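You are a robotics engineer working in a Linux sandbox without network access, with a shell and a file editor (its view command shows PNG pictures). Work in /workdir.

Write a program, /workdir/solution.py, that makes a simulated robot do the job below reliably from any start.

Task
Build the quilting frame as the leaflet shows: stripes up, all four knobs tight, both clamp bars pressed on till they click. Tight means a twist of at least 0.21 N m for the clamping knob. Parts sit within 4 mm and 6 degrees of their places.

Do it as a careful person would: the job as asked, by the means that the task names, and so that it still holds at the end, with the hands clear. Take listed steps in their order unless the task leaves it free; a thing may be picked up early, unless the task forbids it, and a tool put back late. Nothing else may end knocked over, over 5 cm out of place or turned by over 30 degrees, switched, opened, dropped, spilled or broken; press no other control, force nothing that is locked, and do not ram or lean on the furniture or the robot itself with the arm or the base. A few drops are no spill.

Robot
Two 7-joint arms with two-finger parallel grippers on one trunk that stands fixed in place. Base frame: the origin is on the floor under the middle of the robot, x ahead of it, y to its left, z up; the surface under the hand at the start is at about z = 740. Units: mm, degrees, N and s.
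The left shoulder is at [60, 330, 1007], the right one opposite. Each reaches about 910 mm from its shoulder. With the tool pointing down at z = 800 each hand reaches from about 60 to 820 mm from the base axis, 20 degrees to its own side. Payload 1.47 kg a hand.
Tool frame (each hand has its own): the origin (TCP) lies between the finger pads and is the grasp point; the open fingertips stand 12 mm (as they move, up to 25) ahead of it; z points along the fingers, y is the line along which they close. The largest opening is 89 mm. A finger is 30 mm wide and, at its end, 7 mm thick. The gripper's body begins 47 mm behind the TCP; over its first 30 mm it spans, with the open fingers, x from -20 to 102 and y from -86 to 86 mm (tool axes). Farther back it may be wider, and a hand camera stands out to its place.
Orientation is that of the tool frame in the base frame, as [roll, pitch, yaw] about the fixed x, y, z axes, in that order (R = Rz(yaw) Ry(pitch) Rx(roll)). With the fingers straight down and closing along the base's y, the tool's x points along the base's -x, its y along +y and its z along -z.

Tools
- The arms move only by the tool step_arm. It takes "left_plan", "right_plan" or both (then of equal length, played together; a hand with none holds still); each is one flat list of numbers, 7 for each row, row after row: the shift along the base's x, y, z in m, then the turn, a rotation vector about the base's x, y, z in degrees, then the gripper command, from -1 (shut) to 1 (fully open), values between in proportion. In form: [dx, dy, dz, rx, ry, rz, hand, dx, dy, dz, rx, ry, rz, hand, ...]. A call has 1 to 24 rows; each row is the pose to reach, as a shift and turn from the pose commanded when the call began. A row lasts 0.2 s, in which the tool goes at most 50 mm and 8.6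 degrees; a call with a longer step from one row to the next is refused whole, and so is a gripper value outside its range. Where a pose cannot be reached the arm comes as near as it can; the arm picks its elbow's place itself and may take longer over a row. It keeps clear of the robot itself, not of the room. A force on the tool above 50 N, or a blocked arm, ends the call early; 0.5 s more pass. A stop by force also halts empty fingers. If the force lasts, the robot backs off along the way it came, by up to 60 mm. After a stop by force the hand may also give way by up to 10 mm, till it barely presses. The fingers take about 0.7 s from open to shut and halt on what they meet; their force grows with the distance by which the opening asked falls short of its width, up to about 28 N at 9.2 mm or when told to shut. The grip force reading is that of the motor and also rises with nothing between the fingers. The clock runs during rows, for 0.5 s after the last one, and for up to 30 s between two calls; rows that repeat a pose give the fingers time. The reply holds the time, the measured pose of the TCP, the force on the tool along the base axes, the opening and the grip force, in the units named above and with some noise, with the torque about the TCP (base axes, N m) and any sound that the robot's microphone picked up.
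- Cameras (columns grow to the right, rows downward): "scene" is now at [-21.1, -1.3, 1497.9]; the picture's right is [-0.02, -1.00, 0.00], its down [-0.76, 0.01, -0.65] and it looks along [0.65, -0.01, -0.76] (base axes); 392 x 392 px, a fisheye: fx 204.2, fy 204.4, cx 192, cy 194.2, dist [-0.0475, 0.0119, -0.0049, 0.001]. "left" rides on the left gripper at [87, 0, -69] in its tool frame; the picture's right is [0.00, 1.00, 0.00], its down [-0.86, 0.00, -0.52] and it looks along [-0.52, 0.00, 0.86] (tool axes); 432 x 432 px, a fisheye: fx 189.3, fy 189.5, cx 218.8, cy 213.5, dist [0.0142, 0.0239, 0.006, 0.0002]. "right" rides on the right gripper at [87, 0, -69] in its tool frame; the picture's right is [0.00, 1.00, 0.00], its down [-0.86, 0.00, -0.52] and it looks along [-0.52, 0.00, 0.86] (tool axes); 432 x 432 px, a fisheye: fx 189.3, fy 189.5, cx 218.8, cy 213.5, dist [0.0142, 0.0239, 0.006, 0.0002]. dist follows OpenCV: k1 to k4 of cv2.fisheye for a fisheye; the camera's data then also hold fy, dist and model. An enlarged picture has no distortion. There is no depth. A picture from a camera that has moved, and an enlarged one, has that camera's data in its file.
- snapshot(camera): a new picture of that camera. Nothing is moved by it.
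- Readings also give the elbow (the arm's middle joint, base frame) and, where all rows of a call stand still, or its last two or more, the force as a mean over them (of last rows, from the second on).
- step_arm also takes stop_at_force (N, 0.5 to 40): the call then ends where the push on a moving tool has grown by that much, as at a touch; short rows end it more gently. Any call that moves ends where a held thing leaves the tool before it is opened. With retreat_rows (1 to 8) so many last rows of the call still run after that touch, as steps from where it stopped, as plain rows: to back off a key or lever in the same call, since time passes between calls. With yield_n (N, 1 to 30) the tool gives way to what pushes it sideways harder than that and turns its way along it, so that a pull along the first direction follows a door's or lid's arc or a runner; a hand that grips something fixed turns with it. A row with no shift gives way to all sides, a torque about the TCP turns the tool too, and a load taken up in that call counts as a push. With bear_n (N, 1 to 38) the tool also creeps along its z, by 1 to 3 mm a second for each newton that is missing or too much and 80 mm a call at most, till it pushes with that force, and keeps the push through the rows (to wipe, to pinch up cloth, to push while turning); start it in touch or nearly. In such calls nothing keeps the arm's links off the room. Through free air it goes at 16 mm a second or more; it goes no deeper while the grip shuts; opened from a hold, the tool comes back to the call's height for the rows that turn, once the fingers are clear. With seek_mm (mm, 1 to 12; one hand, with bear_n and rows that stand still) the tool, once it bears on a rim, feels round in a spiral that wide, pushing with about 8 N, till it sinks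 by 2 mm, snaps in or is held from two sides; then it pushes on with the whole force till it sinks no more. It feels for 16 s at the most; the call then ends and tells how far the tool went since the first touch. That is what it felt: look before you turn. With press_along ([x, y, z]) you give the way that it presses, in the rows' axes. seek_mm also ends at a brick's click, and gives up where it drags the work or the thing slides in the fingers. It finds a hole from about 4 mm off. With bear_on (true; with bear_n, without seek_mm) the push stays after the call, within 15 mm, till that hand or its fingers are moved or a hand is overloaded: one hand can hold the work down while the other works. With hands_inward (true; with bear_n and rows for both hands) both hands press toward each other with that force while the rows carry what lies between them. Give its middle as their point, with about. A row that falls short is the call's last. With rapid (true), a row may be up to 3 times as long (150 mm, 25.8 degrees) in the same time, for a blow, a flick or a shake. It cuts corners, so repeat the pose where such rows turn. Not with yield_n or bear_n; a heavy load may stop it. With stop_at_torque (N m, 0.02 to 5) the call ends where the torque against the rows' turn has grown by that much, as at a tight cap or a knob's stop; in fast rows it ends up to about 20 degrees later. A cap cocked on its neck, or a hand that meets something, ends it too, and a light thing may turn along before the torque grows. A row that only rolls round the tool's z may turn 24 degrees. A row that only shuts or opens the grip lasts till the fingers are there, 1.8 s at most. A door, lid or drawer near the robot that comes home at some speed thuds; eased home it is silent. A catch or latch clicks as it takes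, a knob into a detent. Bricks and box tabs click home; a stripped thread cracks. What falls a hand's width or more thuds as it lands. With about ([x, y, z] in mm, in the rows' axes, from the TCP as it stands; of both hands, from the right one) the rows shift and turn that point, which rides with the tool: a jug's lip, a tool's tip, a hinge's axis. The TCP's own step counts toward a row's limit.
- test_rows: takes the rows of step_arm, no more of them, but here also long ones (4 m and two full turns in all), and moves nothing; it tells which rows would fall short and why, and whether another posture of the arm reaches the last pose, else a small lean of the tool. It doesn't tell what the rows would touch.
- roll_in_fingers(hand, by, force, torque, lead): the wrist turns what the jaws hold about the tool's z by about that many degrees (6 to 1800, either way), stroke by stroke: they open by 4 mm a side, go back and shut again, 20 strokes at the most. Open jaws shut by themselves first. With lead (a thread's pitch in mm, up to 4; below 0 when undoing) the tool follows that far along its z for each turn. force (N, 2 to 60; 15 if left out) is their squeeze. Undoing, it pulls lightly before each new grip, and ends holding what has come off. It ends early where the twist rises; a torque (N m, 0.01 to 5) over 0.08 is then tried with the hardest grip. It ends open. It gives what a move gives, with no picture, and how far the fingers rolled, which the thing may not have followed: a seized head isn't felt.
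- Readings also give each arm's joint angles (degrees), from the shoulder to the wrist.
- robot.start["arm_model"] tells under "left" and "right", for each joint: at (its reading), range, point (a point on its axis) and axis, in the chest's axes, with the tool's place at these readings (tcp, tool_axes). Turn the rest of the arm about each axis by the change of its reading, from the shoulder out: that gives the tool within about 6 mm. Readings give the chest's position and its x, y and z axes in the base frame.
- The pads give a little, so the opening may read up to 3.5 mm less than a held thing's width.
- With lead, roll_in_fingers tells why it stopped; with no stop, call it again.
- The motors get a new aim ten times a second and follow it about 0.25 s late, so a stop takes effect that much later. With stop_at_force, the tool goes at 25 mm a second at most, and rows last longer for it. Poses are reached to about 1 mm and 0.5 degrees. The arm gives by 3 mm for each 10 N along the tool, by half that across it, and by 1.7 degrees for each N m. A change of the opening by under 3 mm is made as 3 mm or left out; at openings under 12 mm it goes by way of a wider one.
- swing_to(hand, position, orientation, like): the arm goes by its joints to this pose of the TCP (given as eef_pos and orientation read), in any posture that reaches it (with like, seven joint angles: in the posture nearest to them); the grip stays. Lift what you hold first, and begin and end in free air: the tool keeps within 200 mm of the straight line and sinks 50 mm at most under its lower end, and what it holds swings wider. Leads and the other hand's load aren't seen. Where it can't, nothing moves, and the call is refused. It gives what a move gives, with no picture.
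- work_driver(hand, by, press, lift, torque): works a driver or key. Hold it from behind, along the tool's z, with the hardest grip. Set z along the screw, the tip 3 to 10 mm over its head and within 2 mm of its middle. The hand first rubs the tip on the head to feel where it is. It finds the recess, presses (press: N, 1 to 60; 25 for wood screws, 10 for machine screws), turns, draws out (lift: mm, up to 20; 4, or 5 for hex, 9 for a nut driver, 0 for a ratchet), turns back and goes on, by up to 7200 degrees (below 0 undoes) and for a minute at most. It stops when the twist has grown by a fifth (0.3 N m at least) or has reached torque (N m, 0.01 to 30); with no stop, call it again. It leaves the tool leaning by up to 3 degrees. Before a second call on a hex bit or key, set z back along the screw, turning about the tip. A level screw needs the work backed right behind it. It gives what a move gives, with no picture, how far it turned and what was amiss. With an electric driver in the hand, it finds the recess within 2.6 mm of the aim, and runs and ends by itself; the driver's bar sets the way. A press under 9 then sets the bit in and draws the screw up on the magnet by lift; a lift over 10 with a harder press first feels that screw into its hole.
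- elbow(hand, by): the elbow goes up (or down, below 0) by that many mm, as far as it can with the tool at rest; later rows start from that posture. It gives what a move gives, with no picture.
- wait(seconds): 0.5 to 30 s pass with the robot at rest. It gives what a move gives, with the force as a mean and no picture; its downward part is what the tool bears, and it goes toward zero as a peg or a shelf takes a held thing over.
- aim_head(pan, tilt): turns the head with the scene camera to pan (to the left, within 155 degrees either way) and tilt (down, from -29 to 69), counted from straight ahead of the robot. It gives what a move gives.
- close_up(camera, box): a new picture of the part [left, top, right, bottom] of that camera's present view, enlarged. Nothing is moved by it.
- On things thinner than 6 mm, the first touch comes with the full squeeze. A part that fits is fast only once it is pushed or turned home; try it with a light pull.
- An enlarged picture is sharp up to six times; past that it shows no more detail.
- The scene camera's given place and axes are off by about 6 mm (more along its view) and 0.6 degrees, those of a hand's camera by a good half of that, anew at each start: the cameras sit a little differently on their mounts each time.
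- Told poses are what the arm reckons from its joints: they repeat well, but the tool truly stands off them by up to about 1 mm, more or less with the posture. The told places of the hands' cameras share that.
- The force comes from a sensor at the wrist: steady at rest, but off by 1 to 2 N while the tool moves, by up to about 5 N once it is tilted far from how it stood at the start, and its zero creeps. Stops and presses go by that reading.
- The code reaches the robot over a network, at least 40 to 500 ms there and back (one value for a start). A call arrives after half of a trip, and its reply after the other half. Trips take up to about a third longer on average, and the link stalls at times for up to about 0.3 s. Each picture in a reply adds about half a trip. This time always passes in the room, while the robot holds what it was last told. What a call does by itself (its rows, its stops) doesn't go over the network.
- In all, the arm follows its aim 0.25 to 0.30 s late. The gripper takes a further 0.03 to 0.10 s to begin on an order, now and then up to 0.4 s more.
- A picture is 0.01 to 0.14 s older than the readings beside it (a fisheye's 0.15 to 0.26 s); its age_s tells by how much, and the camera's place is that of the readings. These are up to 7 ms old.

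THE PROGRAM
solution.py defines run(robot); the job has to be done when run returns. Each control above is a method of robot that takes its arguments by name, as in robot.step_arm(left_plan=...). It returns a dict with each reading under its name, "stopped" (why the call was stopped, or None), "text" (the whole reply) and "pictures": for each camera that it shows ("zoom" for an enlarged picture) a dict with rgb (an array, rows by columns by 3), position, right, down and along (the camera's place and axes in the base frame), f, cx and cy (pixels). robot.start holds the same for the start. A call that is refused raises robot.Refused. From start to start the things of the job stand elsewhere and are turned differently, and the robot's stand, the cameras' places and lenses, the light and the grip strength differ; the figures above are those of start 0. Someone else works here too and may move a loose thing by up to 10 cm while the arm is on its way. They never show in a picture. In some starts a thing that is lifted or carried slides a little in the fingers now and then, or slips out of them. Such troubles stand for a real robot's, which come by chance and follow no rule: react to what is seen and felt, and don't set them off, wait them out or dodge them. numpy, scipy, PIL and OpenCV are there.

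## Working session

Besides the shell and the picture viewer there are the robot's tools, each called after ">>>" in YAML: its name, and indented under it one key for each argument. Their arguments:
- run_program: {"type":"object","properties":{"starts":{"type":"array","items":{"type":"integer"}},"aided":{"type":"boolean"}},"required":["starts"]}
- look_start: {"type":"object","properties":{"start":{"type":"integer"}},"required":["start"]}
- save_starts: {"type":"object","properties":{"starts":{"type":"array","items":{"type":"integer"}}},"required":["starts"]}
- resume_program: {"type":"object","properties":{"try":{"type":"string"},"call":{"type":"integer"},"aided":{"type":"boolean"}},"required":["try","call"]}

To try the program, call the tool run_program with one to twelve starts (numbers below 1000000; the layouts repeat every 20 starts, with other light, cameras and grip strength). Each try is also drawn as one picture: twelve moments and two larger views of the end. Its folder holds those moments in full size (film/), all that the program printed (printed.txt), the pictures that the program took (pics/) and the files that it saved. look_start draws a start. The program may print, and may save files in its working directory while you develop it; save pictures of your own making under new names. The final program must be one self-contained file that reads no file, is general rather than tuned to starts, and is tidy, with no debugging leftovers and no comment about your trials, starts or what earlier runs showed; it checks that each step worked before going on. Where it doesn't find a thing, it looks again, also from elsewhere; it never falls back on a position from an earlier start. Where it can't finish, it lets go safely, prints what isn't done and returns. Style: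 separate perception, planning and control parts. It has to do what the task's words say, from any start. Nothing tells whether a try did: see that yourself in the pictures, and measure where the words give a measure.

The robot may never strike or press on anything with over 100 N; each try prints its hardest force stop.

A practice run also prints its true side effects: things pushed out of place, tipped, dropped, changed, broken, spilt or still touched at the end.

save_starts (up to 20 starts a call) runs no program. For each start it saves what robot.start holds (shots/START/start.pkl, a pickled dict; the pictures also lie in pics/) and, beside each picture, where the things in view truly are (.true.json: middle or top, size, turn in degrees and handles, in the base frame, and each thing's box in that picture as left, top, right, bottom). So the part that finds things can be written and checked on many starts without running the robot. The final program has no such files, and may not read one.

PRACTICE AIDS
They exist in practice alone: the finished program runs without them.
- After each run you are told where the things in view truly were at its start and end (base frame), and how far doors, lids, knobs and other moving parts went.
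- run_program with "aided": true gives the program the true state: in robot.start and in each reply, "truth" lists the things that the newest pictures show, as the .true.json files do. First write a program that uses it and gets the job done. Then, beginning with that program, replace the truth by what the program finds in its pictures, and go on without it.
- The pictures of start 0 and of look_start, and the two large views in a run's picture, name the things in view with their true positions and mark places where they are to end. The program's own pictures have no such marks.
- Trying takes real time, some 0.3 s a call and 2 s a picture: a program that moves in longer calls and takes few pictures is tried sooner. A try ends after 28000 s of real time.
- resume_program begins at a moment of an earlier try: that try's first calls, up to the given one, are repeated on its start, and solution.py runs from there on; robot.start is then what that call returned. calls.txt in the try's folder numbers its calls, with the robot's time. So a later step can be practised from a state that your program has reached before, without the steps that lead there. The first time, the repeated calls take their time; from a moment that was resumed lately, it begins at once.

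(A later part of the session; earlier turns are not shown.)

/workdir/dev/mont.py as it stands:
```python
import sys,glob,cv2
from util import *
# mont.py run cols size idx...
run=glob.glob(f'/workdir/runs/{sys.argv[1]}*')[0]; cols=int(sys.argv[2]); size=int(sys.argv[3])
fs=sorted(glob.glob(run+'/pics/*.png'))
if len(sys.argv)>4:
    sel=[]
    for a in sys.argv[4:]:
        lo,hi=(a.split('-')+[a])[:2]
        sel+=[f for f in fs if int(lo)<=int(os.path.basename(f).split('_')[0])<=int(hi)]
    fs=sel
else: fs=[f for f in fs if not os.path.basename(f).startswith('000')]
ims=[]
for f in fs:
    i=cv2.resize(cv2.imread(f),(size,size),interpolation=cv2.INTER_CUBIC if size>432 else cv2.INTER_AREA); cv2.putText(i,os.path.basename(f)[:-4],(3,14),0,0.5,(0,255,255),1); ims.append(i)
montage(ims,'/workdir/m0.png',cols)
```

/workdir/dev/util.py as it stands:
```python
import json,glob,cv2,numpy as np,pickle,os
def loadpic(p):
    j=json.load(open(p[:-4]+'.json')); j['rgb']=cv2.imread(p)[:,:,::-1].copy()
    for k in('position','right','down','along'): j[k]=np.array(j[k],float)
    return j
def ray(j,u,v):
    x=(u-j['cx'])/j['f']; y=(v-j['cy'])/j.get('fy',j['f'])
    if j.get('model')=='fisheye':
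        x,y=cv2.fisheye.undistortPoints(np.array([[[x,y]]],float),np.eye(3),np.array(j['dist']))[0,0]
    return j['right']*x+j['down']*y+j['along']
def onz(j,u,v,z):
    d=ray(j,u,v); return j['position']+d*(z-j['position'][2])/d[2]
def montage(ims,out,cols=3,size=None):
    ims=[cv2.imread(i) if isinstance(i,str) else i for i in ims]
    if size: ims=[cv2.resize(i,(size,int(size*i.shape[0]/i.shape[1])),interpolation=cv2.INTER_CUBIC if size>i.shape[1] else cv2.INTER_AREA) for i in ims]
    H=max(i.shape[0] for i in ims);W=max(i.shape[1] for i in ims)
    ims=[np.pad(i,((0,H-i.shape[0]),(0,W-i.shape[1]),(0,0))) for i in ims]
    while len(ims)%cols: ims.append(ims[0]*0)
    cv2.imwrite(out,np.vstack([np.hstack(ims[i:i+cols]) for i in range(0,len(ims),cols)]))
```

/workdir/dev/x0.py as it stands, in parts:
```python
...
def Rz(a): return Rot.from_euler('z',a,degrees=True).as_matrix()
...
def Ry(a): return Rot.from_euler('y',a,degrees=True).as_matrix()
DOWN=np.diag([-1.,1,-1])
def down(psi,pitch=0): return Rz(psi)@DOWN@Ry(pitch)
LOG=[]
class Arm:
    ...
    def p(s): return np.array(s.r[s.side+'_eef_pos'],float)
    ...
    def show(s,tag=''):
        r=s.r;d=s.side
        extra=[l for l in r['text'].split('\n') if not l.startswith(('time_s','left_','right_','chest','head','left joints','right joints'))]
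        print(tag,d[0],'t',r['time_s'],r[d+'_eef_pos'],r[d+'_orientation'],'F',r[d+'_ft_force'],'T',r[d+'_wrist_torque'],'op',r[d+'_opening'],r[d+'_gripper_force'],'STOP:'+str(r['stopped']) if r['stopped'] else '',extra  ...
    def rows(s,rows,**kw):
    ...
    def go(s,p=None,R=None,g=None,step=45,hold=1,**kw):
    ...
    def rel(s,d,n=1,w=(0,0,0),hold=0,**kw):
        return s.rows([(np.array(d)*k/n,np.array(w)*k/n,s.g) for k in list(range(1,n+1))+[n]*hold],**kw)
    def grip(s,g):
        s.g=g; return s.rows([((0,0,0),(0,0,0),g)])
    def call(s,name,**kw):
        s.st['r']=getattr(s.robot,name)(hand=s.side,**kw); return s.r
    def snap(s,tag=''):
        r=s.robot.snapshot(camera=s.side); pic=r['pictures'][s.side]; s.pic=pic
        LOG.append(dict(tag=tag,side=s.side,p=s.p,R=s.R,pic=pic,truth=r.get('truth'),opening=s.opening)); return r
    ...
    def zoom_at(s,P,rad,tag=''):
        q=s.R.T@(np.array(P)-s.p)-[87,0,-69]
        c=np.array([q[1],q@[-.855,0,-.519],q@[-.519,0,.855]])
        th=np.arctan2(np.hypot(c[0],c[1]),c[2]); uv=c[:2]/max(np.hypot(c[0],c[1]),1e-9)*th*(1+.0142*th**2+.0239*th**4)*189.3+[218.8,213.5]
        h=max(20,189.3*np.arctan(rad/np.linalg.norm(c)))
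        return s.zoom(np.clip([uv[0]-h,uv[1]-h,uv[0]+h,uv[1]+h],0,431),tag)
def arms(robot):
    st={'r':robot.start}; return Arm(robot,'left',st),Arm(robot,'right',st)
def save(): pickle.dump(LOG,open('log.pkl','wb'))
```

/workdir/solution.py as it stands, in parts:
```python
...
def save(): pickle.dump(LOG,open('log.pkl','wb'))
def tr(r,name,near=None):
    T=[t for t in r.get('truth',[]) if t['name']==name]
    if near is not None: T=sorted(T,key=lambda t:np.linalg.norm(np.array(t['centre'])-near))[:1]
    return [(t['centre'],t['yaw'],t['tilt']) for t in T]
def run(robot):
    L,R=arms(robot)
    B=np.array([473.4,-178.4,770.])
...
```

View /workdir/m0.png

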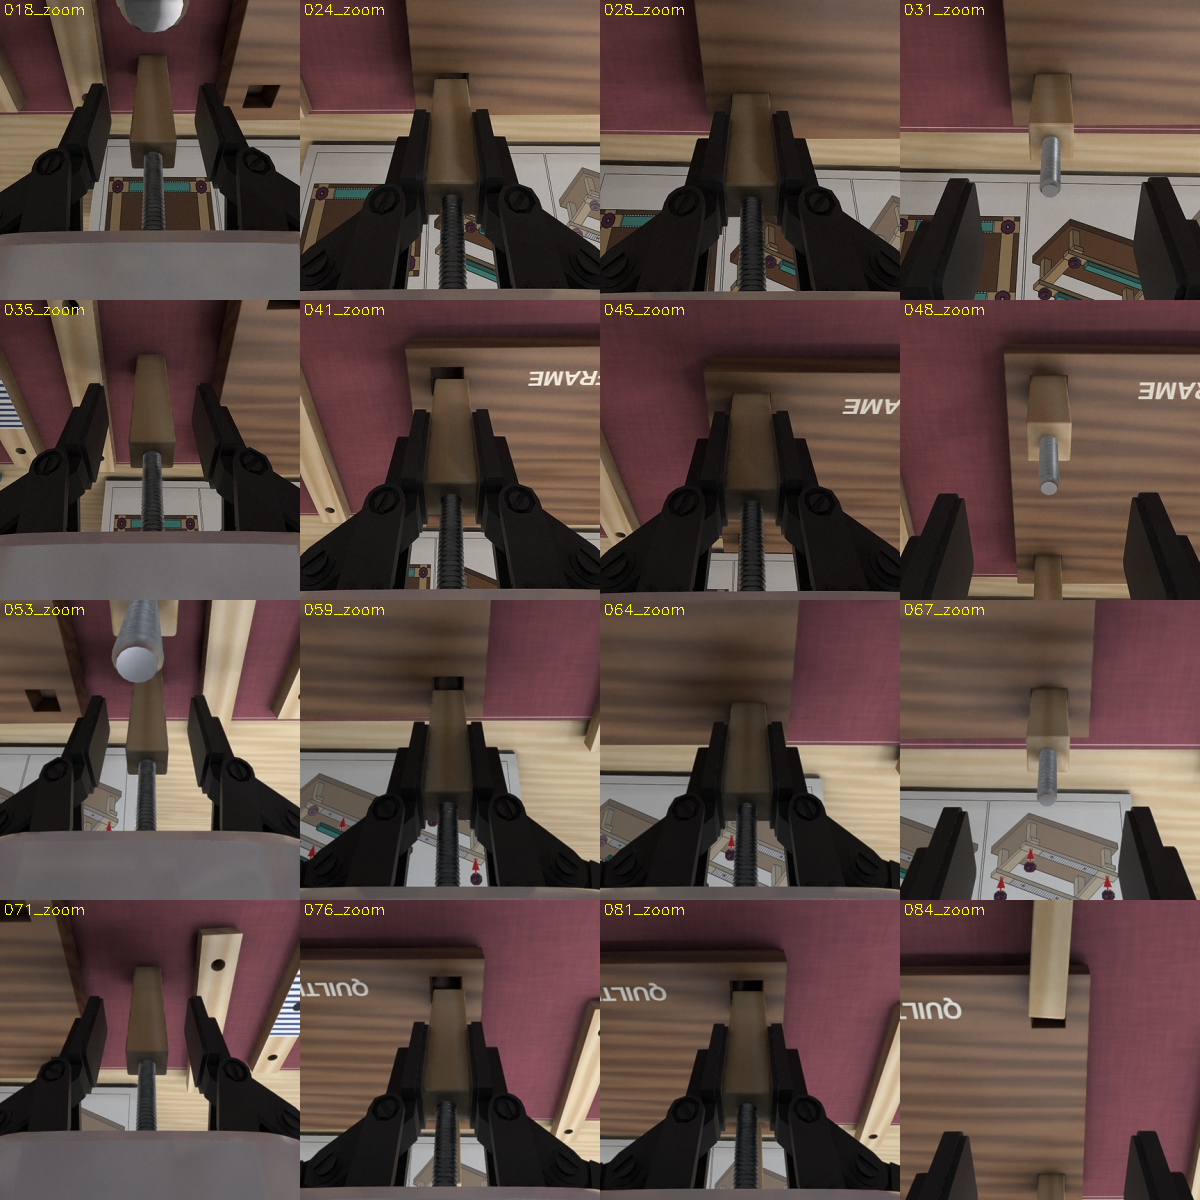

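```bash
cd /workdir; sed -e 's/; the commanded pose[^]]*//g' -e 's/stopped in row//g' runs/005_start0/printed.txt | cut -c1-230 | head -34
```

```text
touch 80 r t 8.5 [330.8, -330.2, 766.1] [-180.0, 0.0, -179.9] F [-3.5, 0.1, 9.3] T [-0.06, 0.07, -0.05] op 72.8 6.0 STOP: 9 (right hand): the force on the tool changed by as much as was asked]
touch 50 r t 11.1 [328.7, -329.6, 770.7] [-180.0, 0.0, -180.0] F [-0.5, 0.2, 1.9] T [-0.03, 0.03, -0.03] op 50.5 0.1 STOP: 6 (right hand): the force on the tool changed by as much as was asked]
touch 28 r t 14.8 [330.7, -330.2, 772.9] [-180.0, 0.0, -179.9] F [-0.1, 0.0, 0.4] T [-0.02, -0.01, 0.0] op 28.5 0.1 STOP: 6 (right hand): the force on the tool changed by as much as was asked]
touch 10 r t 18.5 [330.1, -329.6, 773.1] [-179.9, 0.0, -179.9] F [-1.0, 0.2, 2.1] T [0.0, -0.03, 0.01] op 10.5 0.1 STOP: 7 (right hand): the force on the tool changed by as much as was asked]
at r t 23.8 [532.7, -367.6, 811.9] [-180.0, 0.0, -179.9] F [-0.1, 0.1, 0.3] T [-0.01, -0.01, 0.0] op 50.5 0.0  
grip r t 25.4 [532.7, -367.6, 811.9] [-180.0, 0.0, -179.9] F [-0.1, 0.2, 0.2] T [-0.03, -0.03, 0.0] op 20.0 27.7  
over r t 29.8 [544.6, -293.5, 840.0] [-180.0, 0.0, -179.9] F [-0.2, -0.2, -0.1] T [0.03, -0.03, 0.0] op 20.0 28.0  
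[([545.0, -293.0, 830.0], -90.0, 0)]
down r t 32.7 [545.0, -293.2, 817.9] [179.9, 0.0, -180.0] F [-0.4, 1.0, 0.9] T [0.03, -0.06, 0.0] op 20.0 27.9 STOP: 10 (right hand): the force on the tool changed by as much as was asked]
seek r t 50.0 [541.2, -292.6, 818.2] [-179.4, 0.5, -179.1] F [1.2, -4.5, 9.8] T [-0.1, 0.02, 0.08] op 20.0 27.9  ['the right tool went since the first touch: [-3.8, 0.2, 0.1]']
[([542.0, -293.0, 809.0], -89.0, 1)]
open r t 52.0 [541.2, -292.7, 818.2] [-179.4, 0.5, -179.2] F [0.0, -0.2, 0.1] T [0.03, 0.0, 0.0] op 50.0 0.0  
[([542.0, -294.0, 808.0], -89.0, 0)]
at r t 57.1 [457.2, -368.5, 812.5] [-179.8, 0.1, -179.8] F [-0.1, 0.0, 0.2] T [-0.01, -0.02, 0.0] op 50.0 0.0  
grip r t 58.7 [457.1, -368.3, 812.4] [-179.8, 0.1, -179.7] F [-0.3, 0.3, 0.4] T [-0.01, -0.04, 0.0] op 20.0 28.0  
over r t 63.3 [401.5, -293.5, 840.4] [-179.8, 0.1, -179.7] F [-0.2, 0.0, -0.2] T [0.0, -0.03, 0.0] op 20.0 28.7  
[([402.0, -294.0, 831.0], -90.0, 0)]
down r t 65.0 [401.8, -293.1, 834.1] [-179.8, 0.1, -179.7] F [-0.7, 0.0, 1.2] T [0.0, -0.02, 0.0] op 20.0 28.1 STOP: 4 (right hand): the force on the tool changed by as much as was asked]
seek r t 77.8 [396.9, -294.6, 817.2] [-179.7, 0.9, -179.2] F [-0.2, 0.3, 1.5] T [0.05, -0.02, 0.01] op 20.0 28.3 STOP: 5 (right hand): it sank and bears again, or is held from two sides]', ' 5 (right hand): it sank and bears again
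[([398.0, -295.0, 809.0], -89.0, 1)]
open r t 79.4 [396.8, -294.7, 817.2] [-179.8, 0.9, -179.2] F [-0.1, -0.1, 0.4] T [0.02, -0.01, 0.0] op 50.0 0.0  
[([397.0, -295.0, 808.0], -90.0, 0)]
at l t 87.6 [533.2, 12.1, 812.6] [180.0, 0.1, 180.0] F [-0.3, 0.3, -0.1] T [-0.03, -0.03, 0.01] op 50.0 0.1  
grip l t 89.2 [533.2, 12.2, 812.3] [180.0, 0.1, 180.0] F [-0.6, 0.2, -0.1] T [0.0, -0.08, 0.02] op 20.0 27.7  
over l t 93.7 [545.3, -63.1, 839.9] [180.0, 0.1, 180.0] F [-0.5, 0.1, -0.4] T [-0.01, -0.06, 0.02] op 20.0 27.8  
[([545.0, -63.0, 830.0], -90.0, 0)]
down l t 95.6 [545.3, -63.3, 834.2] [180.0, 0.1, 180.0] F [-0.5, 0.6, 0.4] T [0.0, -0.02, 0.02] op 20.0 27.7 STOP: 5 (left hand): the force on the tool changed by as much as was asked]
seek l t 109.3 [539.5, -63.0, 818.1] [-179.6, -0.3, -179.8] F [-1.0, 0.3, 1.1] T [0.03, -0.09, 0.02] op 20.0 27.9 STOP: 5 (left hand): it sank and bears again, or is held from two sides]', ' 5 (left hand): it sank and bears again,
[([540.0, -63.0, 809.0], -90.0, 0)]
open l t 110.7 [539.5, -63.1, 818.0] [-179.7, -0.2, -179.8] F [-0.9, 0.0, 0.0] T [0.01, -0.13, 0.02] op 50.0 0.2  
[([539.0, -63.0, 808.0], -90.0, 0)]
at l t 115.9 [458.6, 10.8, 812.1] [-179.8, 0.1, -179.9] F [-0.5, 0.1, -0.1] T [-0.01, -0.06, 0.02] op 50.0 0.0  
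grip l t 117.5 [458.6, 10.9, 812.3] [-179.8, 0.1, -179.8] F [-0.6, 0.1, 0.0] T [0.01, -0.09, 0.02] op 20.0 28.1  
over l t 122.0 [401.2, -63.0, 839.8] [-179.8, 0.1, -179.8] F [-0.4, 0.0, -0.4] T [0.01, -0.05, 0.01] op 20.0 27.6  
```

```bash
cd /workdir; sed -n '50,68p' runs/005_start0/calls.txt; python3 - <<'E'
import re
s=open('/workdir/dev/x0.py').read()
s=s.replace("""'STOP:'+str(r['stopped']) if r['stopped'] else '',extra or '')""","""' | '.join(extra).replace('the force on the tool changed by as much as was asked','FORCE').replace("; the commanded pose now lies on the row's line, as far along as the tool got",''))""")
s+='''
def tr(r,name,near=None):
    T=[t for t in r.get('truth',[]) if t['name']==name]
    if near is not None: T=sorted(T,key=lambda t:np.linalg.norm(np.array(t['centre'])-near))[:1]
    return [(t['centre'],t['yaw'],t['tilt']) for t in T]
'''
open('/workdir/dev/x0.py','w').write(s)
E
cat > dev/e4.py <<'E'
def run(robot):
    L,R=arms(robot)
    A=L
    A.go([458,12,900],g=0);A.go([395.2,-64.8,900],down(1));A.go([395.2,-64.8,840],hold=3);A.show('over')
    A.rel([0,0,-30],n=10,stop_at_force=6);A.show('down')
    if A.p[2]>825: A.rel([0,0,0],n=5,bear_n=15,seek_mm=4);A.show('seek')
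    A.grip(50);A.rel([0,0,110],n=3)
    r=A.snap();legs=np.array([t[0] for t in tr(r,'frame leg')]);print(tr(r,'frame leg'),tr(r,'frame base'))
    A.zoom_at([395,-64,810],70,'placedleg')
    B=np.array(tr(r,'frame base')[0][0]);C=Rz(.7)
    # short rails
    for A,P,yaw,b in((L,(512,65),3,1),(R,(482,-416),-1,-1)):
        if A is R: L.go([330,300,1000],down(0))
        A.go([*P,930],down(yaw),g=45);A.go([*P,774.5],hold=2);A.grip(0);A.show('grip')
        A.go([*P,930]);S=legs[(legs[:,1]-B[1])*b>0].mean(0);A.go([*S[:2],930],down(.7));A.go([*S[:2],895],hold=3)
        print(tr(A.snap('held'),'short rail',A.p));A.zoom_at(S+[-72,0,55],35,'held');A.zoom_at(S+[72,0,55],35,'held')
        A.rel([0,0,-50],n=10,stop_at_force=6);A.show('down')
        if A.p[2]>865: A.rel([0,0,0],n=5,bear_n=15,seek_mm=4);A.show('seek')
        A.grip(45);A.rel([0,0,80],n=2);print(tr(A.snap('placed'),'short rail',A.p))
    save()
E
cat dev/x0.py dev/e4.py > solution.py
```

```text
50 109.3 s step_arm
51 109.5 s close_up
52 110.7 s step_arm
53 112.4 s step_arm
54 112.6 s close_up
55 114.2 s step_arm
56 115.9 s step_arm
57 116.1 s close_up
58 117.5 s step_arm
59 118.8 s step_arm
60 120.3 s step_arm
61 122.0 s step_arm
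62 122.1 s close_up
63 123.9 s step_arm
64 141.2 s step_arm
65 141.3 s close_up
66 142.9 s step_arm
67 144.7 s step_arm
68 144.8 s close_up
```

>>> resume_program:
  try: "005_start0"
  call: 58
  aided: true

```text
start 0: the program ran to its end; ended at 163 s after 35 calls; force stops 0; side effects: none; picture: runs/006_start0/film.png
truly, at the start (base frame, mm): frame base middle [473.0, -178.0, 759.0], turned -90.0 degrees; frame leg middle [533.0, 12.0, 802.0], turned -90.0 degrees; frame leg middle [533.0, -368.0, 802.0], turned -90.0 degrees; frame leg middle [458.0, 12.0, 802.0], turned -90.0 degrees; frame leg middle [458.0, -368.0, 802.0], turned -90.0 degrees; short rail middle [512.0, 65.0, 754.0], turned -177.0 degrees; striped long rail middle [428.0, 132.0, 754.0], turned 0.0 degrees; short rail middle [482.0, -416.0, 754.0], turned -1.0 degrees; striped long rail middle [428.0, -488.0, 754.0], turned 0.0 degrees; clamping knob middle [308.0, 67.0, 756.0], turned 63.0 degrees; clamping knob middle [316.0, -164.0, 756.0], turned 20.0 degrees; clamping knob middle [292.0, -227.0, 756.0], turned -34.0 degrees; clamping knob middle [254.0, -299.0, 755.0], turned -85.0 degrees; clamp bar middle [546.0, 209.0, 759.0], turned 16.0 degrees; clamp bar middle [540.0, -563.0, 760.0], turned -173.0 degrees; bar rest middle [448.0, 197.0, 755.0], turned -90.0 degrees
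truly, at the end (base frame, mm): frame base middle [468.0, -179.0, 759.0], turned -89.0 degrees; frame leg middle [539.0, -63.0, 808.0], turned -90.0 degrees; frame leg middle [541.0, -293.0, 808.0], turned -90.0 degrees; frame leg middle [395.0, -65.0, 808.0], turned -89.0 degrees; frame leg middle [397.0, -295.0, 808.0], turned -89.0 degrees; short rail middle [467.0, -64.0, 835.0], turned -179.0 degrees; striped long rail middle [428.0, 132.0, 754.0], turned 0.0 degrees; short rail middle [470.0, -294.0, 835.0], turned 0.0 degrees; striped long rail middle [428.0, -488.0, 754.0], turned 0.0 degrees; clamping knob middle [308.0, 67.0, 756.0], turned 63.0 degrees; clamping knob middle [316.0, -164.0, 756.0], turned 20.0 degrees; clamping knob middle [292.0, -227.0, 756.0], turned -34.0 degrees; clamping knob middle [254.0, -299.0, 755.0], turned -85.0 degrees; clamp bar middle [546.0, 209.0, 759.0], turned 16.0 degrees; clamp bar middle [540.0, -563.0, 760.0], turned -173.0 degrees; red project board middle [428.0, -178.0, 744.0], turned -90.0 degrees
over l t 122.0 [395.3, -64.7, 840.4] [-179.7, 0.0, -179.4] F [-0.3, 0.0, -0.5] T [0.01, -0.04, 0.01] op 20.0 27.7 
down l t 124.7 [395.6, -65.2, 818.0] [-179.7, 0.0, -179.4] F [-0.8, 0.4, 0.5] T [0.01, -0.1, 0.02] op 20.0 27.9 stopped in row 10 (left hand): FORCE
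[([539.0, -63.0, 808.0], -90.0, 0), ([541.0, -293.0, 808.0], -90.0, 0), ([395.0, -65.0, 808.0], -89.0, 0), ([397.0, -295.0, 808.0], -89.0, 0)] [([468.0, -179.0, 759.0], -89.0, 0)]
grip l t 133.2 [511.7, 64.8, 774.7] [179.9, 0.2, -177.0] F [-0.4, 0.1, 0.2] T [-0.01, -0.06, 0.01] op 26.0 27.7 
[([466.0, -64.0, 875.0], -179.0, 0)]
down l t 141.6 [467.0, -64.5, 855.6] [-180.0, 0.1, -179.2] F [-0.2, 0.3, 0.7] T [0.02, -0.14, 0.03] op 26.0 27.7 stopped in row 10 (left hand): FORCE
[([467.0, -64.0, 835.0], -179.0, 0)]
grip r t 152.1 [481.1, -415.6, 774.4] [-180.0, 0.0, 179.1] F [0.0, 0.0, 0.4] T [0.0, -0.07, 0.01] op 26.0 27.7 
[([471.0, -294.0, 875.0], 0.0, 0)]
down r t 160.3 [469.6, -293.3, 855.4] [180.0, 0.0, -179.6] F [-0.1, -0.1, -0.1] T [0.01, 0.02, 0.0] op 26.0 28.0 stopped in row 10 (right hand): FORCE
[([470.0, -294.0, 835.0], 0.0, 0)]
```

```bash
cd /workdir; ls runs; tail -3 runs/006*/calls.txt; cd dev; python3 mont.py 006 5 300 1-200
```

```text
002_start0
003_start0
004_start0
005_start0
006_start0
91 161.4 s step_arm
92 162.6 s step_arm
93 162.7 s snapshot
```

View /workdir/m0.png

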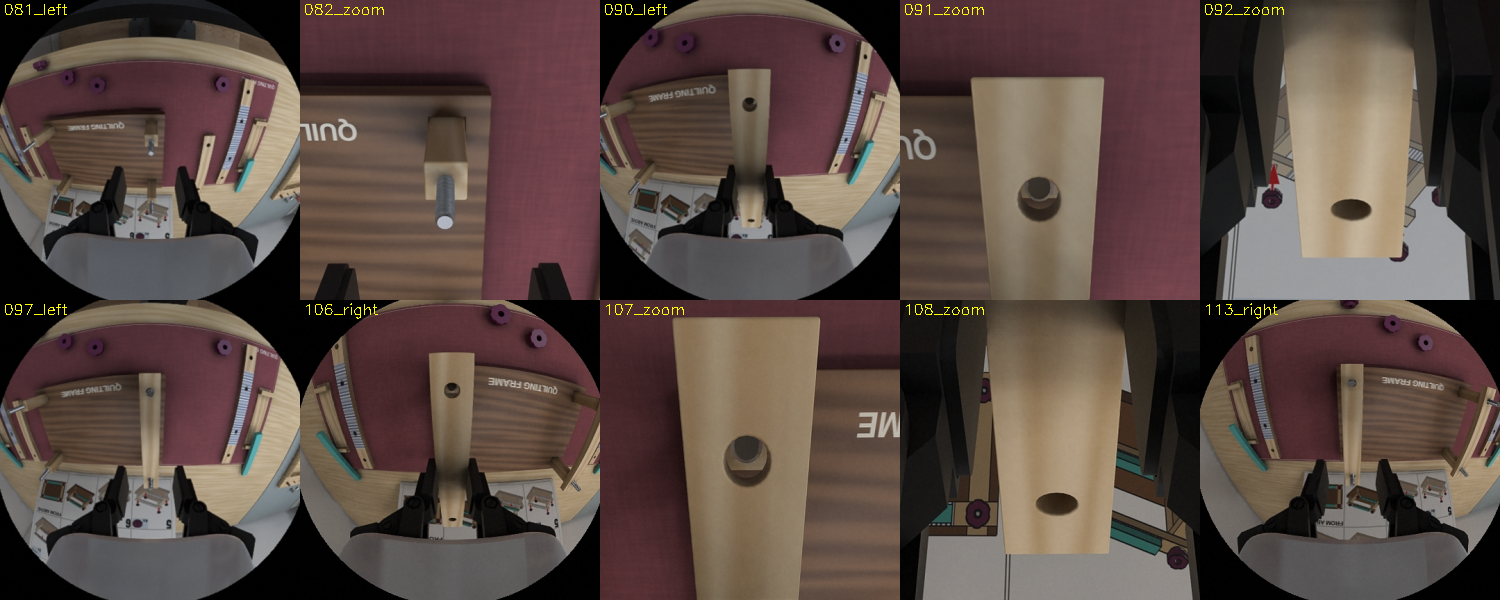

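```bash
cd /workdir; cat > dev/e5.py <<'E'
def run(robot):
    L,R=arms(robot)
    legs=np.array([[539,-63.3],[541.3,-293.3],[395.2,-64.8],[397.3,-294.8]])
    for A,P,psi,S in((R,(428,-488),-90+.6,legs[:2].mean(0)),(L,(428,132),90.6,legs[2:].mean(0))):
        if A is L: R.go([330,-400,1000],down(0))
        A.go([*P,940],down(0),g=45);A.go([*P,774.5],hold=2);A.grip(0);A.show('grip')
        A.go([*P,930]);A.go([420,S[1],930],down(psi));A.go([*S[:2],930]);A.go([*S[:2],895],hold=3);A.show('over')
        print(tr(A.snap('held'),'striped long rail',A.p));A.zoom_at(A.p+A.R@[115,0,15],35,'held');A.zoom_at(A.p+A.R@[-115,0,15],35,'held')
        A.rel([0,0,-40],n=10,stop_at_force=6);A.show('down')
        if A.p[2]>873: A.rel([0,0,0],n=5,bear_n=15,seek_mm=4);A.show('seek')
        A.grip(45);A.rel([0,0,80],n=2);print(tr(A.snap('placed'),'striped long rail',A.p))
    A=L
    A.go([308,67,940],down(0),g=55);A.go([308,67,778],hold=2);A.zoom_at([308,67,760],30,'pre');A.grip(0);A.show('grip')
    A.go([308,67,920]);S=legs[2];A.go([*S,920]);A.go([*S,897],hold=3);A.show('over')
    print(tr(A.zoom_at([*S,875],35,'held'),'clamping knob',A.p))
    A.rel([0,0,-12],n=6,stop_at_force=4);A.show('down')
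    print(tr(A.zoom_at([*S,875],35,'held'),'clamping knob',A.p))
    for k in range(3):
        A.call('roll_in_fingers',by=1800,force=30,torque=0.3,lead=1.25);A.show('roll')
        print(tr(A.zoom_at([*S,875],35,'held'),'clamping knob',A.p))
        if 'twist' in A.r['text'] or A.r['stopped']: break
    save()
E
cat dev/x0.py dev/e5.py > solution.py
```

```text
(no output)
```

>>> resume_program:
  try: "006_start0"
  call: 93
  aided: true

```text
start 0: the program ran to its end; ended at 381 s after 45 calls; force stops 0; side effects: none; picture: runs/007_start0/film.png
truly, at the start (base frame, mm): frame base middle [473.0, -178.0, 759.0], turned -90.0 degrees; frame leg middle [533.0, 12.0, 802.0], turned -90.0 degrees; frame leg middle [533.0, -368.0, 802.0], turned -90.0 degrees; frame leg middle [458.0, 12.0, 802.0], turned -90.0 degrees; frame leg middle [458.0, -368.0, 802.0], turned -90.0 degrees; short rail middle [512.0, 65.0, 754.0], turned -177.0 degrees; striped long rail middle [428.0, 132.0, 754.0], turned 0.0 degrees; short rail middle [482.0, -416.0, 754.0], turned -1.0 degrees; striped long rail middle [428.0, -488.0, 754.0], turned 0.0 degrees; clamping knob middle [308.0, 67.0, 756.0], turned 63.0 degrees; clamping knob middle [316.0, -164.0, 756.0], turned 20.0 degrees; clamping knob middle [292.0, -227.0, 756.0], turned -34.0 degrees; clamping knob middle [254.0, -299.0, 755.0], turned -85.0 degrees; clamp bar middle [546.0, 209.0, 759.0], turned 16.0 degrees; clamp bar middle [540.0, -563.0, 760.0], turned -173.0 degrees; bar rest middle [448.0, 197.0, 755.0], turned -90.0 degrees
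truly, at the end (base frame, mm): frame base middle [468.0, -179.0, 759.0], turned -89.0 degrees; frame leg middle [539.0, -64.0, 808.0], turned -89.0 degrees; frame leg middle [541.0, -293.0, 809.0], turned -89.0 degrees; frame leg middle [395.0, -65.0, 808.0], turned -91.0 degrees; frame leg middle [397.0, -295.0, 808.0], turned -89.0 degrees; short rail middle [467.0, -64.0, 835.0], turned -180.0 degrees; striped long rail middle [396.0, -179.0, 847.0], turned 91.0 degrees; short rail middle [468.0, -294.0, 835.0], turned 0.0 degrees; striped long rail middle [539.0, -179.0, 847.0], turned -90.0 degrees; clamping knob middle [395.0, -65.0, 861.0], turned 40.0 degrees; clamping knob middle [316.0, -164.0, 756.0], turned 20.0 degrees; clamping knob middle [292.0, -227.0, 756.0], turned -34.0 degrees; clamping knob middle [254.0, -299.0, 755.0], turned -85.0 degrees; clamp bar middle [546.0, 209.0, 759.0], turned 16.0 degrees; clamp bar middle [540.0, -563.0, 760.0], turned -173.0 degrees; red project board middle [428.0, -178.0, 744.0], turned -90.0 degrees
grip r t 167.7 [427.8, -487.5, 773.7] [180.0, 0.0, -179.6] F [0.0, 0.0, 0.4] T [-0.01, 0.0, 0.01] op 26.0 27.8 
over r t 175.6 [540.1, -178.6, 896.0] [-179.8, 0.0, 90.3] F [0.0, 0.1, -0.4] T [-0.02, 0.01, 0.01] op 26.0 27.8 
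[([540.0, -179.0, 875.0], -90.0, 0)]
down r t 178.9 [540.3, -178.4, 867.8] [-179.8, 0.0, 90.3] F [0.1, -0.2, 0.0] T [-0.03, 0.0, 0.02] op 26.0 27.9 stopped in row 10 (right hand): FORCE
[([540.0, -179.0, 847.0], -90.0, 0)]
grip l t 189.8 [427.6, 132.8, 774.4] [-179.9, -0.2, -179.9] F [-0.8, 0.0, -0.2] T [0.02, -0.11, 0.02] op 26.0 27.8 
over l t 197.2 [397.0, -180.6, 895.4] [-179.9, 0.4, -89.3] F [-0.4, -0.1, -0.7] T [0.03, -0.04, 0.01] op 26.0 27.8 
[([397.0, -179.0, 875.0], 91.0, 1)]
down l t 200.6 [397.5, -180.9, 867.4] [-179.9, -0.1, -89.4] F [-0.5, -0.1, 0.2] T [0.1, -0.06, 0.02] op 26.0 27.8 stopped in row 10 (left hand): FORCE
[([397.0, -180.0, 847.0], 91.0, 0)]
grip l t 209.6 [308.4, 67.4, 778.1] [179.8, -0.2, 179.9] F [-0.7, 0.1, 0.4] T [0.02, -0.1, 0.01] op 30.5 27.8 
over l t 214.6 [394.9, -64.3, 897.4] [179.8, -0.2, 179.9] F [-0.8, 0.0, -0.2] T [0.01, -0.11, 0.02] op 30.5 28.3 
[([395.0, -64.0, 876.0], 63.0, 0)]
down l t 216.6 [395.2, -64.7, 890.8] [179.8, -0.1, 179.9] F [-0.8, 0.1, 0.4] T [0.01, -0.11, 0.01] op 30.5 27.7 stopped in row 5 (left hand): FORCE
[([395.0, -64.0, 869.0], 63.0, 0)]
roll l t 280.8 [395.3, -65.1, 887.0] [179.9, 0.1, 149.6] F [-0.6, -0.1, -0.1] T [0.03, -0.09, 0.01] op 45.2 0.1 fingers rolled: 930.0 | strokes: 6
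[([395.0, -65.0, 866.0], -147.0, 0)]
roll l t 344.1 [395.6, -65.9, 884.4] [178.9, 0.2, 119.1] F [-0.6, -0.3, -0.5] T [0.08, -0.08, 0.02] op 45.5 0.0 fingers rolled: 930.0 | strokes: 6
[([395.0, -65.0, 862.0], 4.0, 0)]
roll l t 381.0 [396.0, -63.8, 884.4] [-179.7, 1.1, -140.0] F [-0.5, -0.3, -0.4] T [0.06, -0.06, 0.02] op 46.5 0.0 fingers rolled: 309.0 | strokes: 4 | stopped: the twist at the wrist rose to the torque asked for
[([395.0, -65.0, 861.0], 40.0, 0)]
```

```bash
cd /workdir; tail -9 runs/007*/calls.txt; cd dev; python3 mont.py 007 5 300 1-200
```

```text
130 214.7 s close_up
131 216.6 s step_arm
132 216.8 s close_up
133 280.8 s roll_in_fingers
134 280.9 s close_up
135 344.1 s roll_in_fingers
136 344.3 s close_up
137 381.0 s roll_in_fingers
138 381.2 s close_up
```

View /workdir/m0.png

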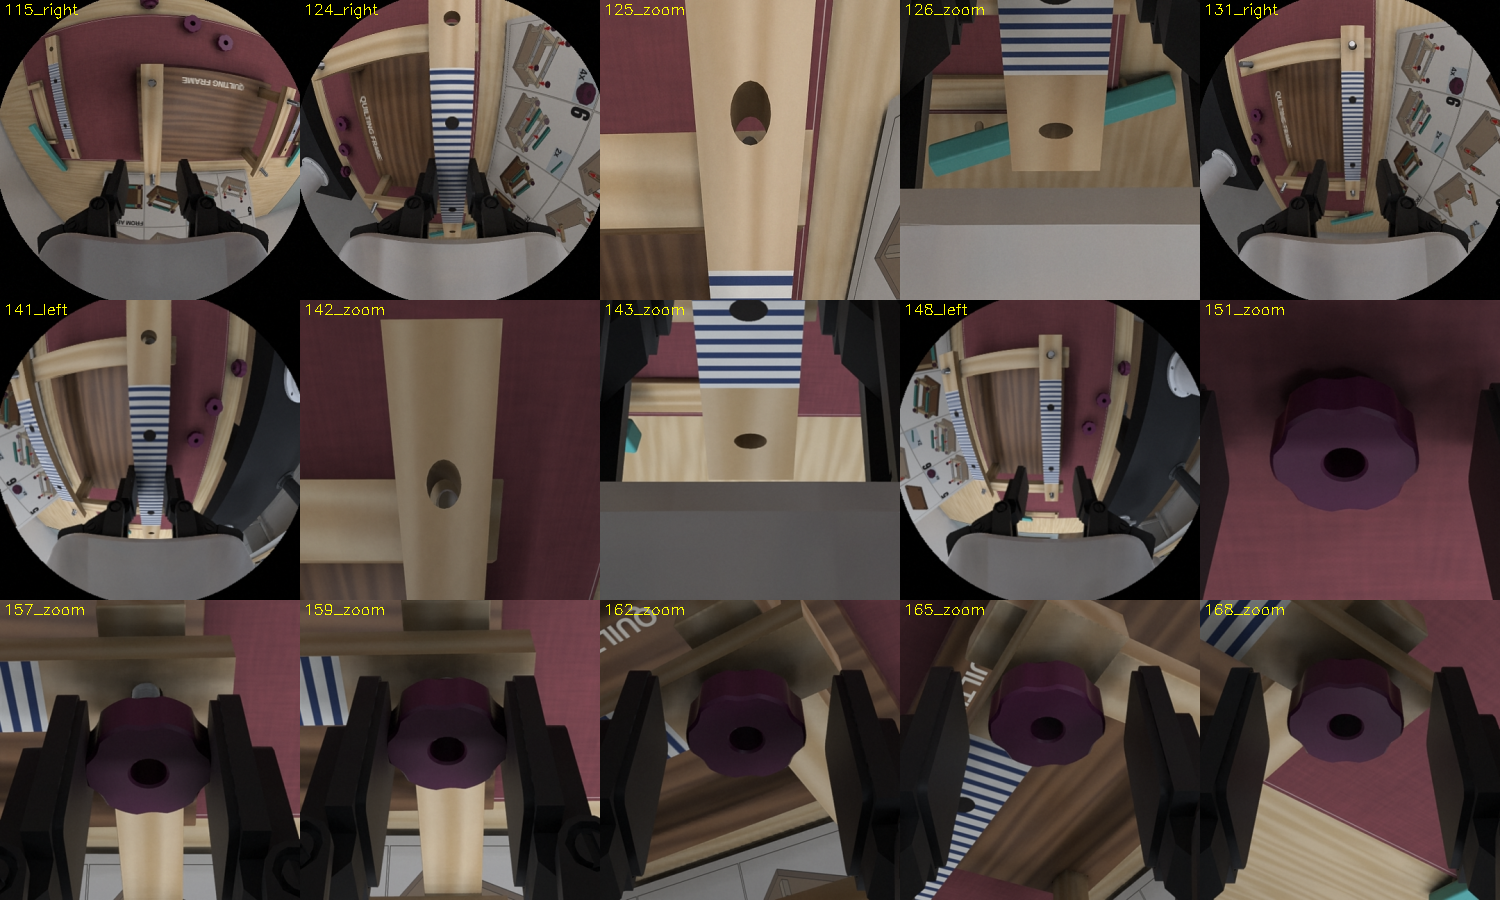

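```bash
cd /workdir; cat > dev/e6.py <<'E'
def run(robot):
    L,R=arms(robot)
    L.g=50;L.rel([0,0,80],n=2);L.go([400,200,980],down(0))
    A=R;S=np.array([397.2,-294.8])
    A.go([316,-164,940],down(0),g=55);A.go([316,-164,777],hold=2);A.grip(0);A.show('grip')
    A.go([316,-164,920]);A.go([*S,920]);A.go([*S,896],hold=2);A.show('over')
    A.rel([0,0,-12],n=6,stop_at_force=4);A.show('down');print(A.r['right_joint angles'])
    def stroke(deg,rate=24,**kw):
        n=int(np.ceil(abs(deg)/rate));return A.rel([0,0,0],n=n,w=(0,0,-deg),**kw)
    for k in range(8):
        j=A.r['right_joint angles'][6]
        stroke(165-j,stop_at_torque=0.08);A.show(f'stroke {165-j:.0f}');print(A.r['right_joint angles'])
        if A.r['stopped']: break
        if k in(0,3): print(tr(A.zoom_at([*S,870],35,'held'),'clamping knob',A.p))
        A.grip(44); j=A.r['right_joint angles'][6];stroke(-165-j);A.show('back');A.rel([0,0,-1.1]);A.grip(0)
    for k in range(14):
        stroke(4,hold=2);A.show('slow');print(A.r['right_joint angles'][6])
        if abs(A.r['right_wrist_torque'][2])>.36: break
    A.grip(50);A.rel([0,0,60],n=2);print(tr(A.zoom_at([*S,870],35,'held'),'clamping knob',A.p))
    A.go([330,-330,1000],down(-170));A.go([330,-330,1000],down(0))
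    A=L;Rb=Rz(16)@Ry(11)
    c=np.array([546,209,759.]);Rt=Rb@DOWN;P=c+Rb[:,2]*24
    A.go(P+[0,0,120],Rt,g=45);A.zoom_at(c,100,'bar');A.go(P+Rb[:,2]*25);A.go(P,stop_at_force=4);A.show('at');A.grip(0);A.show('grip')
    A.go(P+[0,0,150]);A.go([400,50,1080],down(0),hold=2);print(tr(A.snap('heldbar'),'clamp bar',A.p));A.show()
    R.go([400,-200,1000],down(-90));R.go([400,-150,1000],down(-90,-40),hold=3);R.show();R.go([400,-200,1000],down(-90));R.go([400,-200,1000],down(0));
    R.go([400,-170,930],down(60),hold=3);R.show();R.snap('heldbar');R.zoom_at(A.p+[0,0,-20],100,'heldbar');LOG[-1].update(Rp=A.p,RR=A.R)
    save()
E
cat dev/x0.py dev/e6.py > solution.py
```

```text
(no output)
```

>>> resume_program:
  try: "007_start0"
  call: 138
  aided: true

```text
start 0: the program ran to its end; ended at 480 s after 55 calls; force stops 0; side effects: frame bar0 is still touched; picture: runs/008_start0/film.png
truly, at the start (base frame, mm): frame base middle [473.0, -178.0, 759.0], turned -90.0 degrees; frame leg middle [533.0, 12.0, 802.0], turned -90.0 degrees; frame leg middle [533.0, -368.0, 802.0], turned -90.0 degrees; frame leg middle [458.0, 12.0, 802.0], turned -90.0 degrees; frame leg middle [458.0, -368.0, 802.0], turned -90.0 degrees; short rail middle [512.0, 65.0, 754.0], turned -177.0 degrees; striped long rail middle [428.0, 132.0, 754.0], turned 0.0 degrees; short rail middle [482.0, -416.0, 754.0], turned -1.0 degrees; striped long rail middle [428.0, -488.0, 754.0], turned 0.0 degrees; clamping knob middle [308.0, 67.0, 756.0], turned 63.0 degrees; clamping knob middle [316.0, -164.0, 756.0], turned 20.0 degrees; clamping knob middle [292.0, -227.0, 756.0], turned -34.0 degrees; clamping knob middle [254.0, -299.0, 755.0], turned -85.0 degrees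; clamp bar middle [546.0, 209.0, 759.0], turned 16.0 degrees; clamp bar middle [540.0, -563.0, 760.0], turned -173.0 degrees; bar rest middle [448.0, 197.0, 755.0], turned -90.0 degrees
truly, at the end (base frame, mm): frame base middle [468.0, -179.0, 759.0], turned -89.0 degrees; frame leg middle [539.0, -63.0, 808.0], turned -89.0 degrees; frame leg middle [541.0, -293.0, 808.0], turned -90.0 degrees; frame leg middle [395.0, -65.0, 808.0], turned -90.0 degrees; frame leg middle [397.0, -295.0, 808.0], turned -91.0 degrees; short rail middle [467.0, -63.0, 835.0], turned -179.0 degrees; striped long rail middle [397.0, -179.0, 847.0], turned 91.0 degrees; short rail middle [469.0, -295.0, 835.0], turned 0.0 degrees; striped long rail middle [540.0, -179.0, 847.0], turned -90.0 degrees; clamping knob middle [395.0, -65.0, 861.0], turned 53.0 degrees; clamping knob middle [398.0, -295.0, 866.0], turned 148.0 degrees; clamping knob middle [292.0, -227.0, 756.0], turned -34.0 degrees; clamping knob middle [254.0, -299.0, 755.0], turned -85.0 degrees; clamp bar middle [400.0, 51.0, 1056.0], turned 0.0 degrees; clamp bar middle [540.0, -563.0, 760.0], turned -173.0 degrees; red project board middle [428.0, -178.0, 744.0], turned -90.0 degrees
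red one
[9.3, -19.1, -3.3, 150.0, -1.2, 49.0, 110.2]
slow r t 425.7 [397.4, -294.2, 887.8] [179.9, 0.2, -107.4] F [0.8, -0.1, -0.4] T [0.02, 0.12, 0.03] op 30.5 28.0 
114.2
slow r t 427.0 [397.3, -294.3, 888.2] [179.9, 0.2, -111.6] F [0.6, 0.0, -0.3] T [-0.01, 0.07, 0.03] op 30.5 27.5 
118.0
slow r t 428.3 [397.5, -294.4, 888.2] [179.9, 0.2, -115.4] F [0.4, -0.2, -0.4] T [0.02, 0.11, 0.03] op 30.5 28.9 
121.6
slow r t 429.6 [397.5, -294.4, 888.0] [179.9, 0.2, -119.5] F [0.7, -0.4, -0.3] T [0.05, 0.1, 0.02] op 30.5 27.7 
125.4
slow r t 430.9 [397.4, -294.4, 888.2] [179.9, 0.2, -123.4] F [0.9, -0.1, -0.3] T [0.02, 0.07, 0.03] op 30.5 27.8 
129.1
slow r t 432.3 [397.5, -294.5, 888.2] [179.9, 0.2, -127.4] F [0.6, -0.4, -0.2] T [0.03, 0.13, 0.02] op 30.5 28.7 
132.9
slow r t 433.6 [397.5, -294.5, 888.0] [179.9, 0.3, -131.3] F [0.7, -0.1, -0.2] T [0.0, 0.11, 0.03] op 30.5 28.1 
136.5
slow r t 434.9 [397.4, -294.5, 888.2] [179.9, 0.3, -135.3] F [1.0, 0.0, -0.3] T [0.0, 0.08, 0.03] op 30.5 27.9 
140.3
slow r t 436.2 [397.6, -294.6, 888.2] [179.8, 0.3, -139.5] F [0.3, -0.4, -0.3] T [0.05, 0.08, 0.02] op 30.5 27.7 
144.2
slow r t 437.5 [397.5, -294.6, 888.1] [179.9, 0.3, -143.3] F [0.7, -0.3, -0.2] T [0.03, 0.12, 0.03] op 30.5 27.8 
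147.9
slow r t 438.8 [397.3, -294.6, 888.3] [179.9, 0.4, -147.5] F [0.9, -0.1, -0.2] T [0.01, 0.07, 0.03] op 30.5 28.3 
151.7
slow r t 440.1 [397.4, -294.6, 888.4] [179.9, 0.3, -151.6] F [0.5, -0.3, -0.2] T [0.04, 0.11, 0.02] op 30.5 28.3 
155.6
slow r t 441.4 [397.4, -294.6, 888.2] [179.9, 0.4, -155.5] F [0.6, -0.3, -0.1] T [0.02, 0.09, 0.03] op 30.5 28.3 
159.3
slow r t 442.7 [397.4, -294.7, 888.0] [179.8, 0.4, -159.6] F [0.6, -0.2, -0.2] T [0.02, 0.09, 0.03] op 30.5 27.7 
163.2
[([398.0, -295.0, 866.0], 148.0, 0)]
at l t 461.9 [550.0, 210.6, 782.8] [179.8, -11.0, -163.8] F [-0.3, 0.1, -0.4] T [0.0, -0.02, 0.04] op 44.8 0.1 
grip l t 463.3 [550.2, 210.6, 783.0] [179.9, -11.0, -163.8] F [-0.3, -0.1, -0.3] T [0.02, -0.04, 0.03] op 20.5 28.3 
[([400.0, 50.0, 1056.0], 0.0, 3)]
 l t 467.3 [400.4, 50.3, 1079.9] [179.9, 0.0, 179.9] F [-0.6, -0.1, -1.0] T [0.03, -0.08, 0.02] op 20.5 27.7 
 r t 472.1 [399.8, -163.1, 1000.6] [179.8, 29.3, 89.8] F [0.4, -0.4, -0.8] T [-0.01, 0.04, -0.03] op 49.5 0.1 right hand out of reach, approached as far as the arm can: row 4 (row 4: the arm would meet the other arm; short by 3.0 mm and 2.0 degrees)
 r t 479.9 [400.0, -170.0, 930.0] [-180.0, -0.3, -120.2] F [0.5, 0.1, -0.1] T [-0.02, 0.09, 0.01] op 49.5 0.0
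```

```bash
cd /workdir; tail -3 runs/008*/calls.txt; cd dev; python3 mont.py 008 4 360 1-300
```

```text
191 479.9 s step_arm
192 480.1 s snapshot
193 480.3 s close_up
```

View /workdir/m0.png

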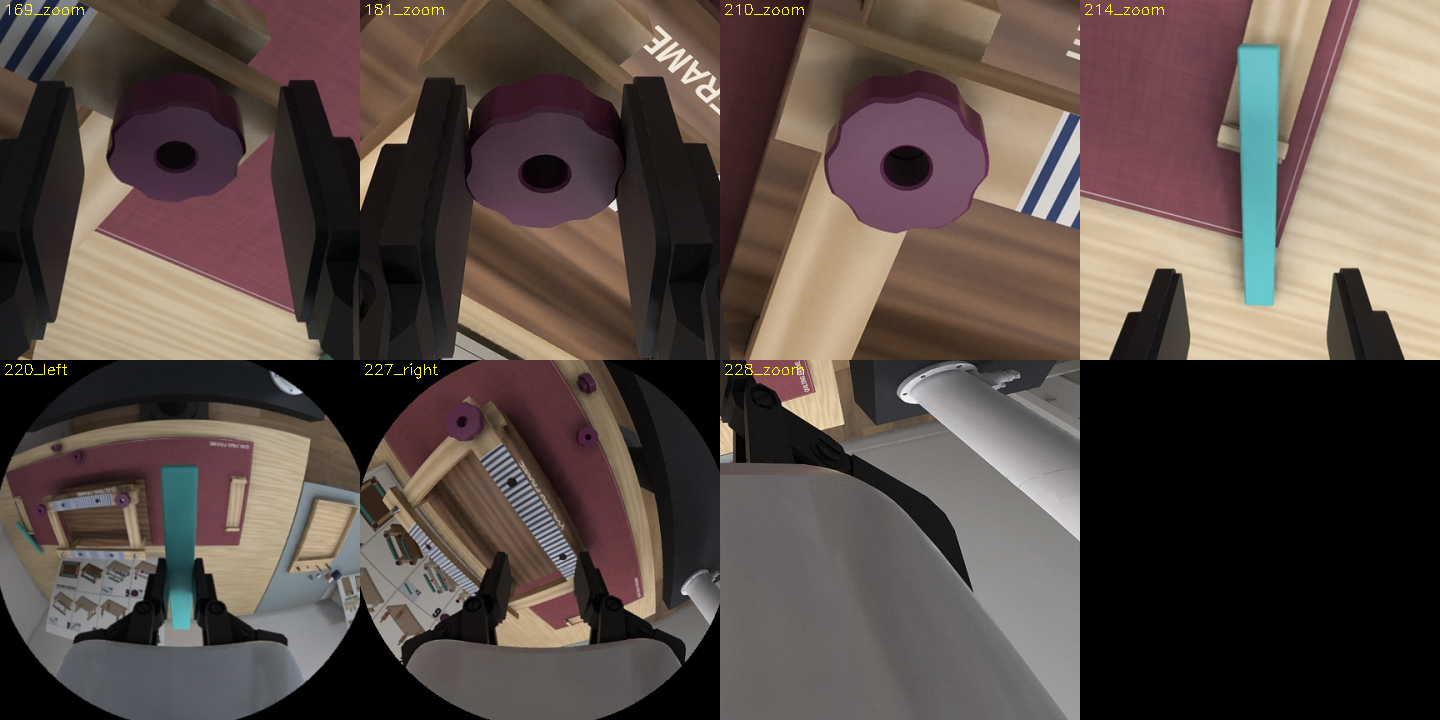

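```bash
cd /workdir; head -16 runs/008*/printed.txt | cut -c1-330; sed -n 139,160p runs/008*/calls.txt | tr '\n' ';'
```

```text
grip r t 389.1 [316.5, -164.2, 778.1] [-179.9, 0.0, -179.9] F [0.5, -0.1, 0.1] T [0.03, 0.09, 0.0] op 30.8 28.1 
over r t 393.9 [397.1, -293.6, 896.8] [-179.9, 0.0, -179.9] F [0.4, -0.1, -0.1] T [0.01, 0.07, 0.0] op 30.8 28.0 
down r t 395.6 [397.5, -294.0, 890.5] [-179.9, 0.1, -179.9] F [0.7, -0.6, 0.3] T [-0.01, 0.07, 0.01] op 30.8 27.7 stopped in row 5 (right hand): FORCE
[59.9, -31.0, -52.2, 148.4, -29.7, 55.7, -150.2]
stroke 315 r t 400.3 [397.4, -294.2, 890.0] [-179.9, 0.0, -135.2] F [0.7, -0.2, -0.5] T [0.02, 0.11, 0.02] op 30.8 28.1 
[5.0, -19.3, 1.1, 149.9, 0.4, 49.3, 141.0]
[([397.0, -294.0, 868.0], 64.0, 0)]
back r t 405.0 [397.1, -293.5, 890.6] [179.9, 0.0, 171.2] F [0.7, -0.1, -0.2] T [0.0, 0.1, 0.01] op 44.0 0.0 
stroke 308 r t 412.1 [397.2, -294.0, 889.0] [-180.0, 0.1, -137.1] F [0.9, -0.3, -0.3] T [0.02, 0.04, 0.02] op 30.8 28.0 
[3.9, -19.2, 2.1, 150.0, 1.0, 49.2, 142.4]
back r t 416.7 [397.2, -293.6, 889.5] [179.9, 0.0, 170.5] F [0.7, -0.2, 0.0] T [0.03, 0.1, 0.0] op 44.0 0.0 
stroke 308 r t 423.6 [397.4, -294.2, 887.8] [179.9, 0.1, -103.2] F [0.5, -0.6, -0.3] T [-0.03, 0.1, -0.01] op 30.5 27.3 stopped in row 13 (right hand): the torque grew by the amount asked; the commanded pose is now the measured one
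[9.3, -19.1, -3.3, 150.0, -1.2, 49.0, 110.2]
slow r t 425.7 [397.4, -294.2, 887.8] [179.9, 0.2, -107.4] F [0.8, -0.1, -0.4] T [0.02, 0.12, 0.03] op 30.5 28.0 
114.2
slow r t 427.0 [397.3, -294.3, 888.2] [179.9, 0.2, -111.6] F [0.6, 0.0, -0.3] T [-0.01, 0.07, 0.03] op 30.5 27.5 
139 381.6 s step_arm;140 383.7 s step_arm;141 385.9 s step_arm;142 387.8 s step_arm;143 389.1 s step_arm;144 390.8 s step_arm;145 392.6 s step_arm;146 393.9 s step_arm;147 395.6 s step_arm;148 400.3 s step_arm;149 400.5 s close_up;150 401.7 s step_arm;151 405.0 s step_arm;152 405.9 s step_arm;153 407.0 s step_arm;154 412.1 s step_arm;155 413.2 s step_arm;156 416.7 s step_arm;157 417.6 s step_arm;158 418.7 s step_arm;159 423.6 s step_arm;160 425.7 s step_arm;
```

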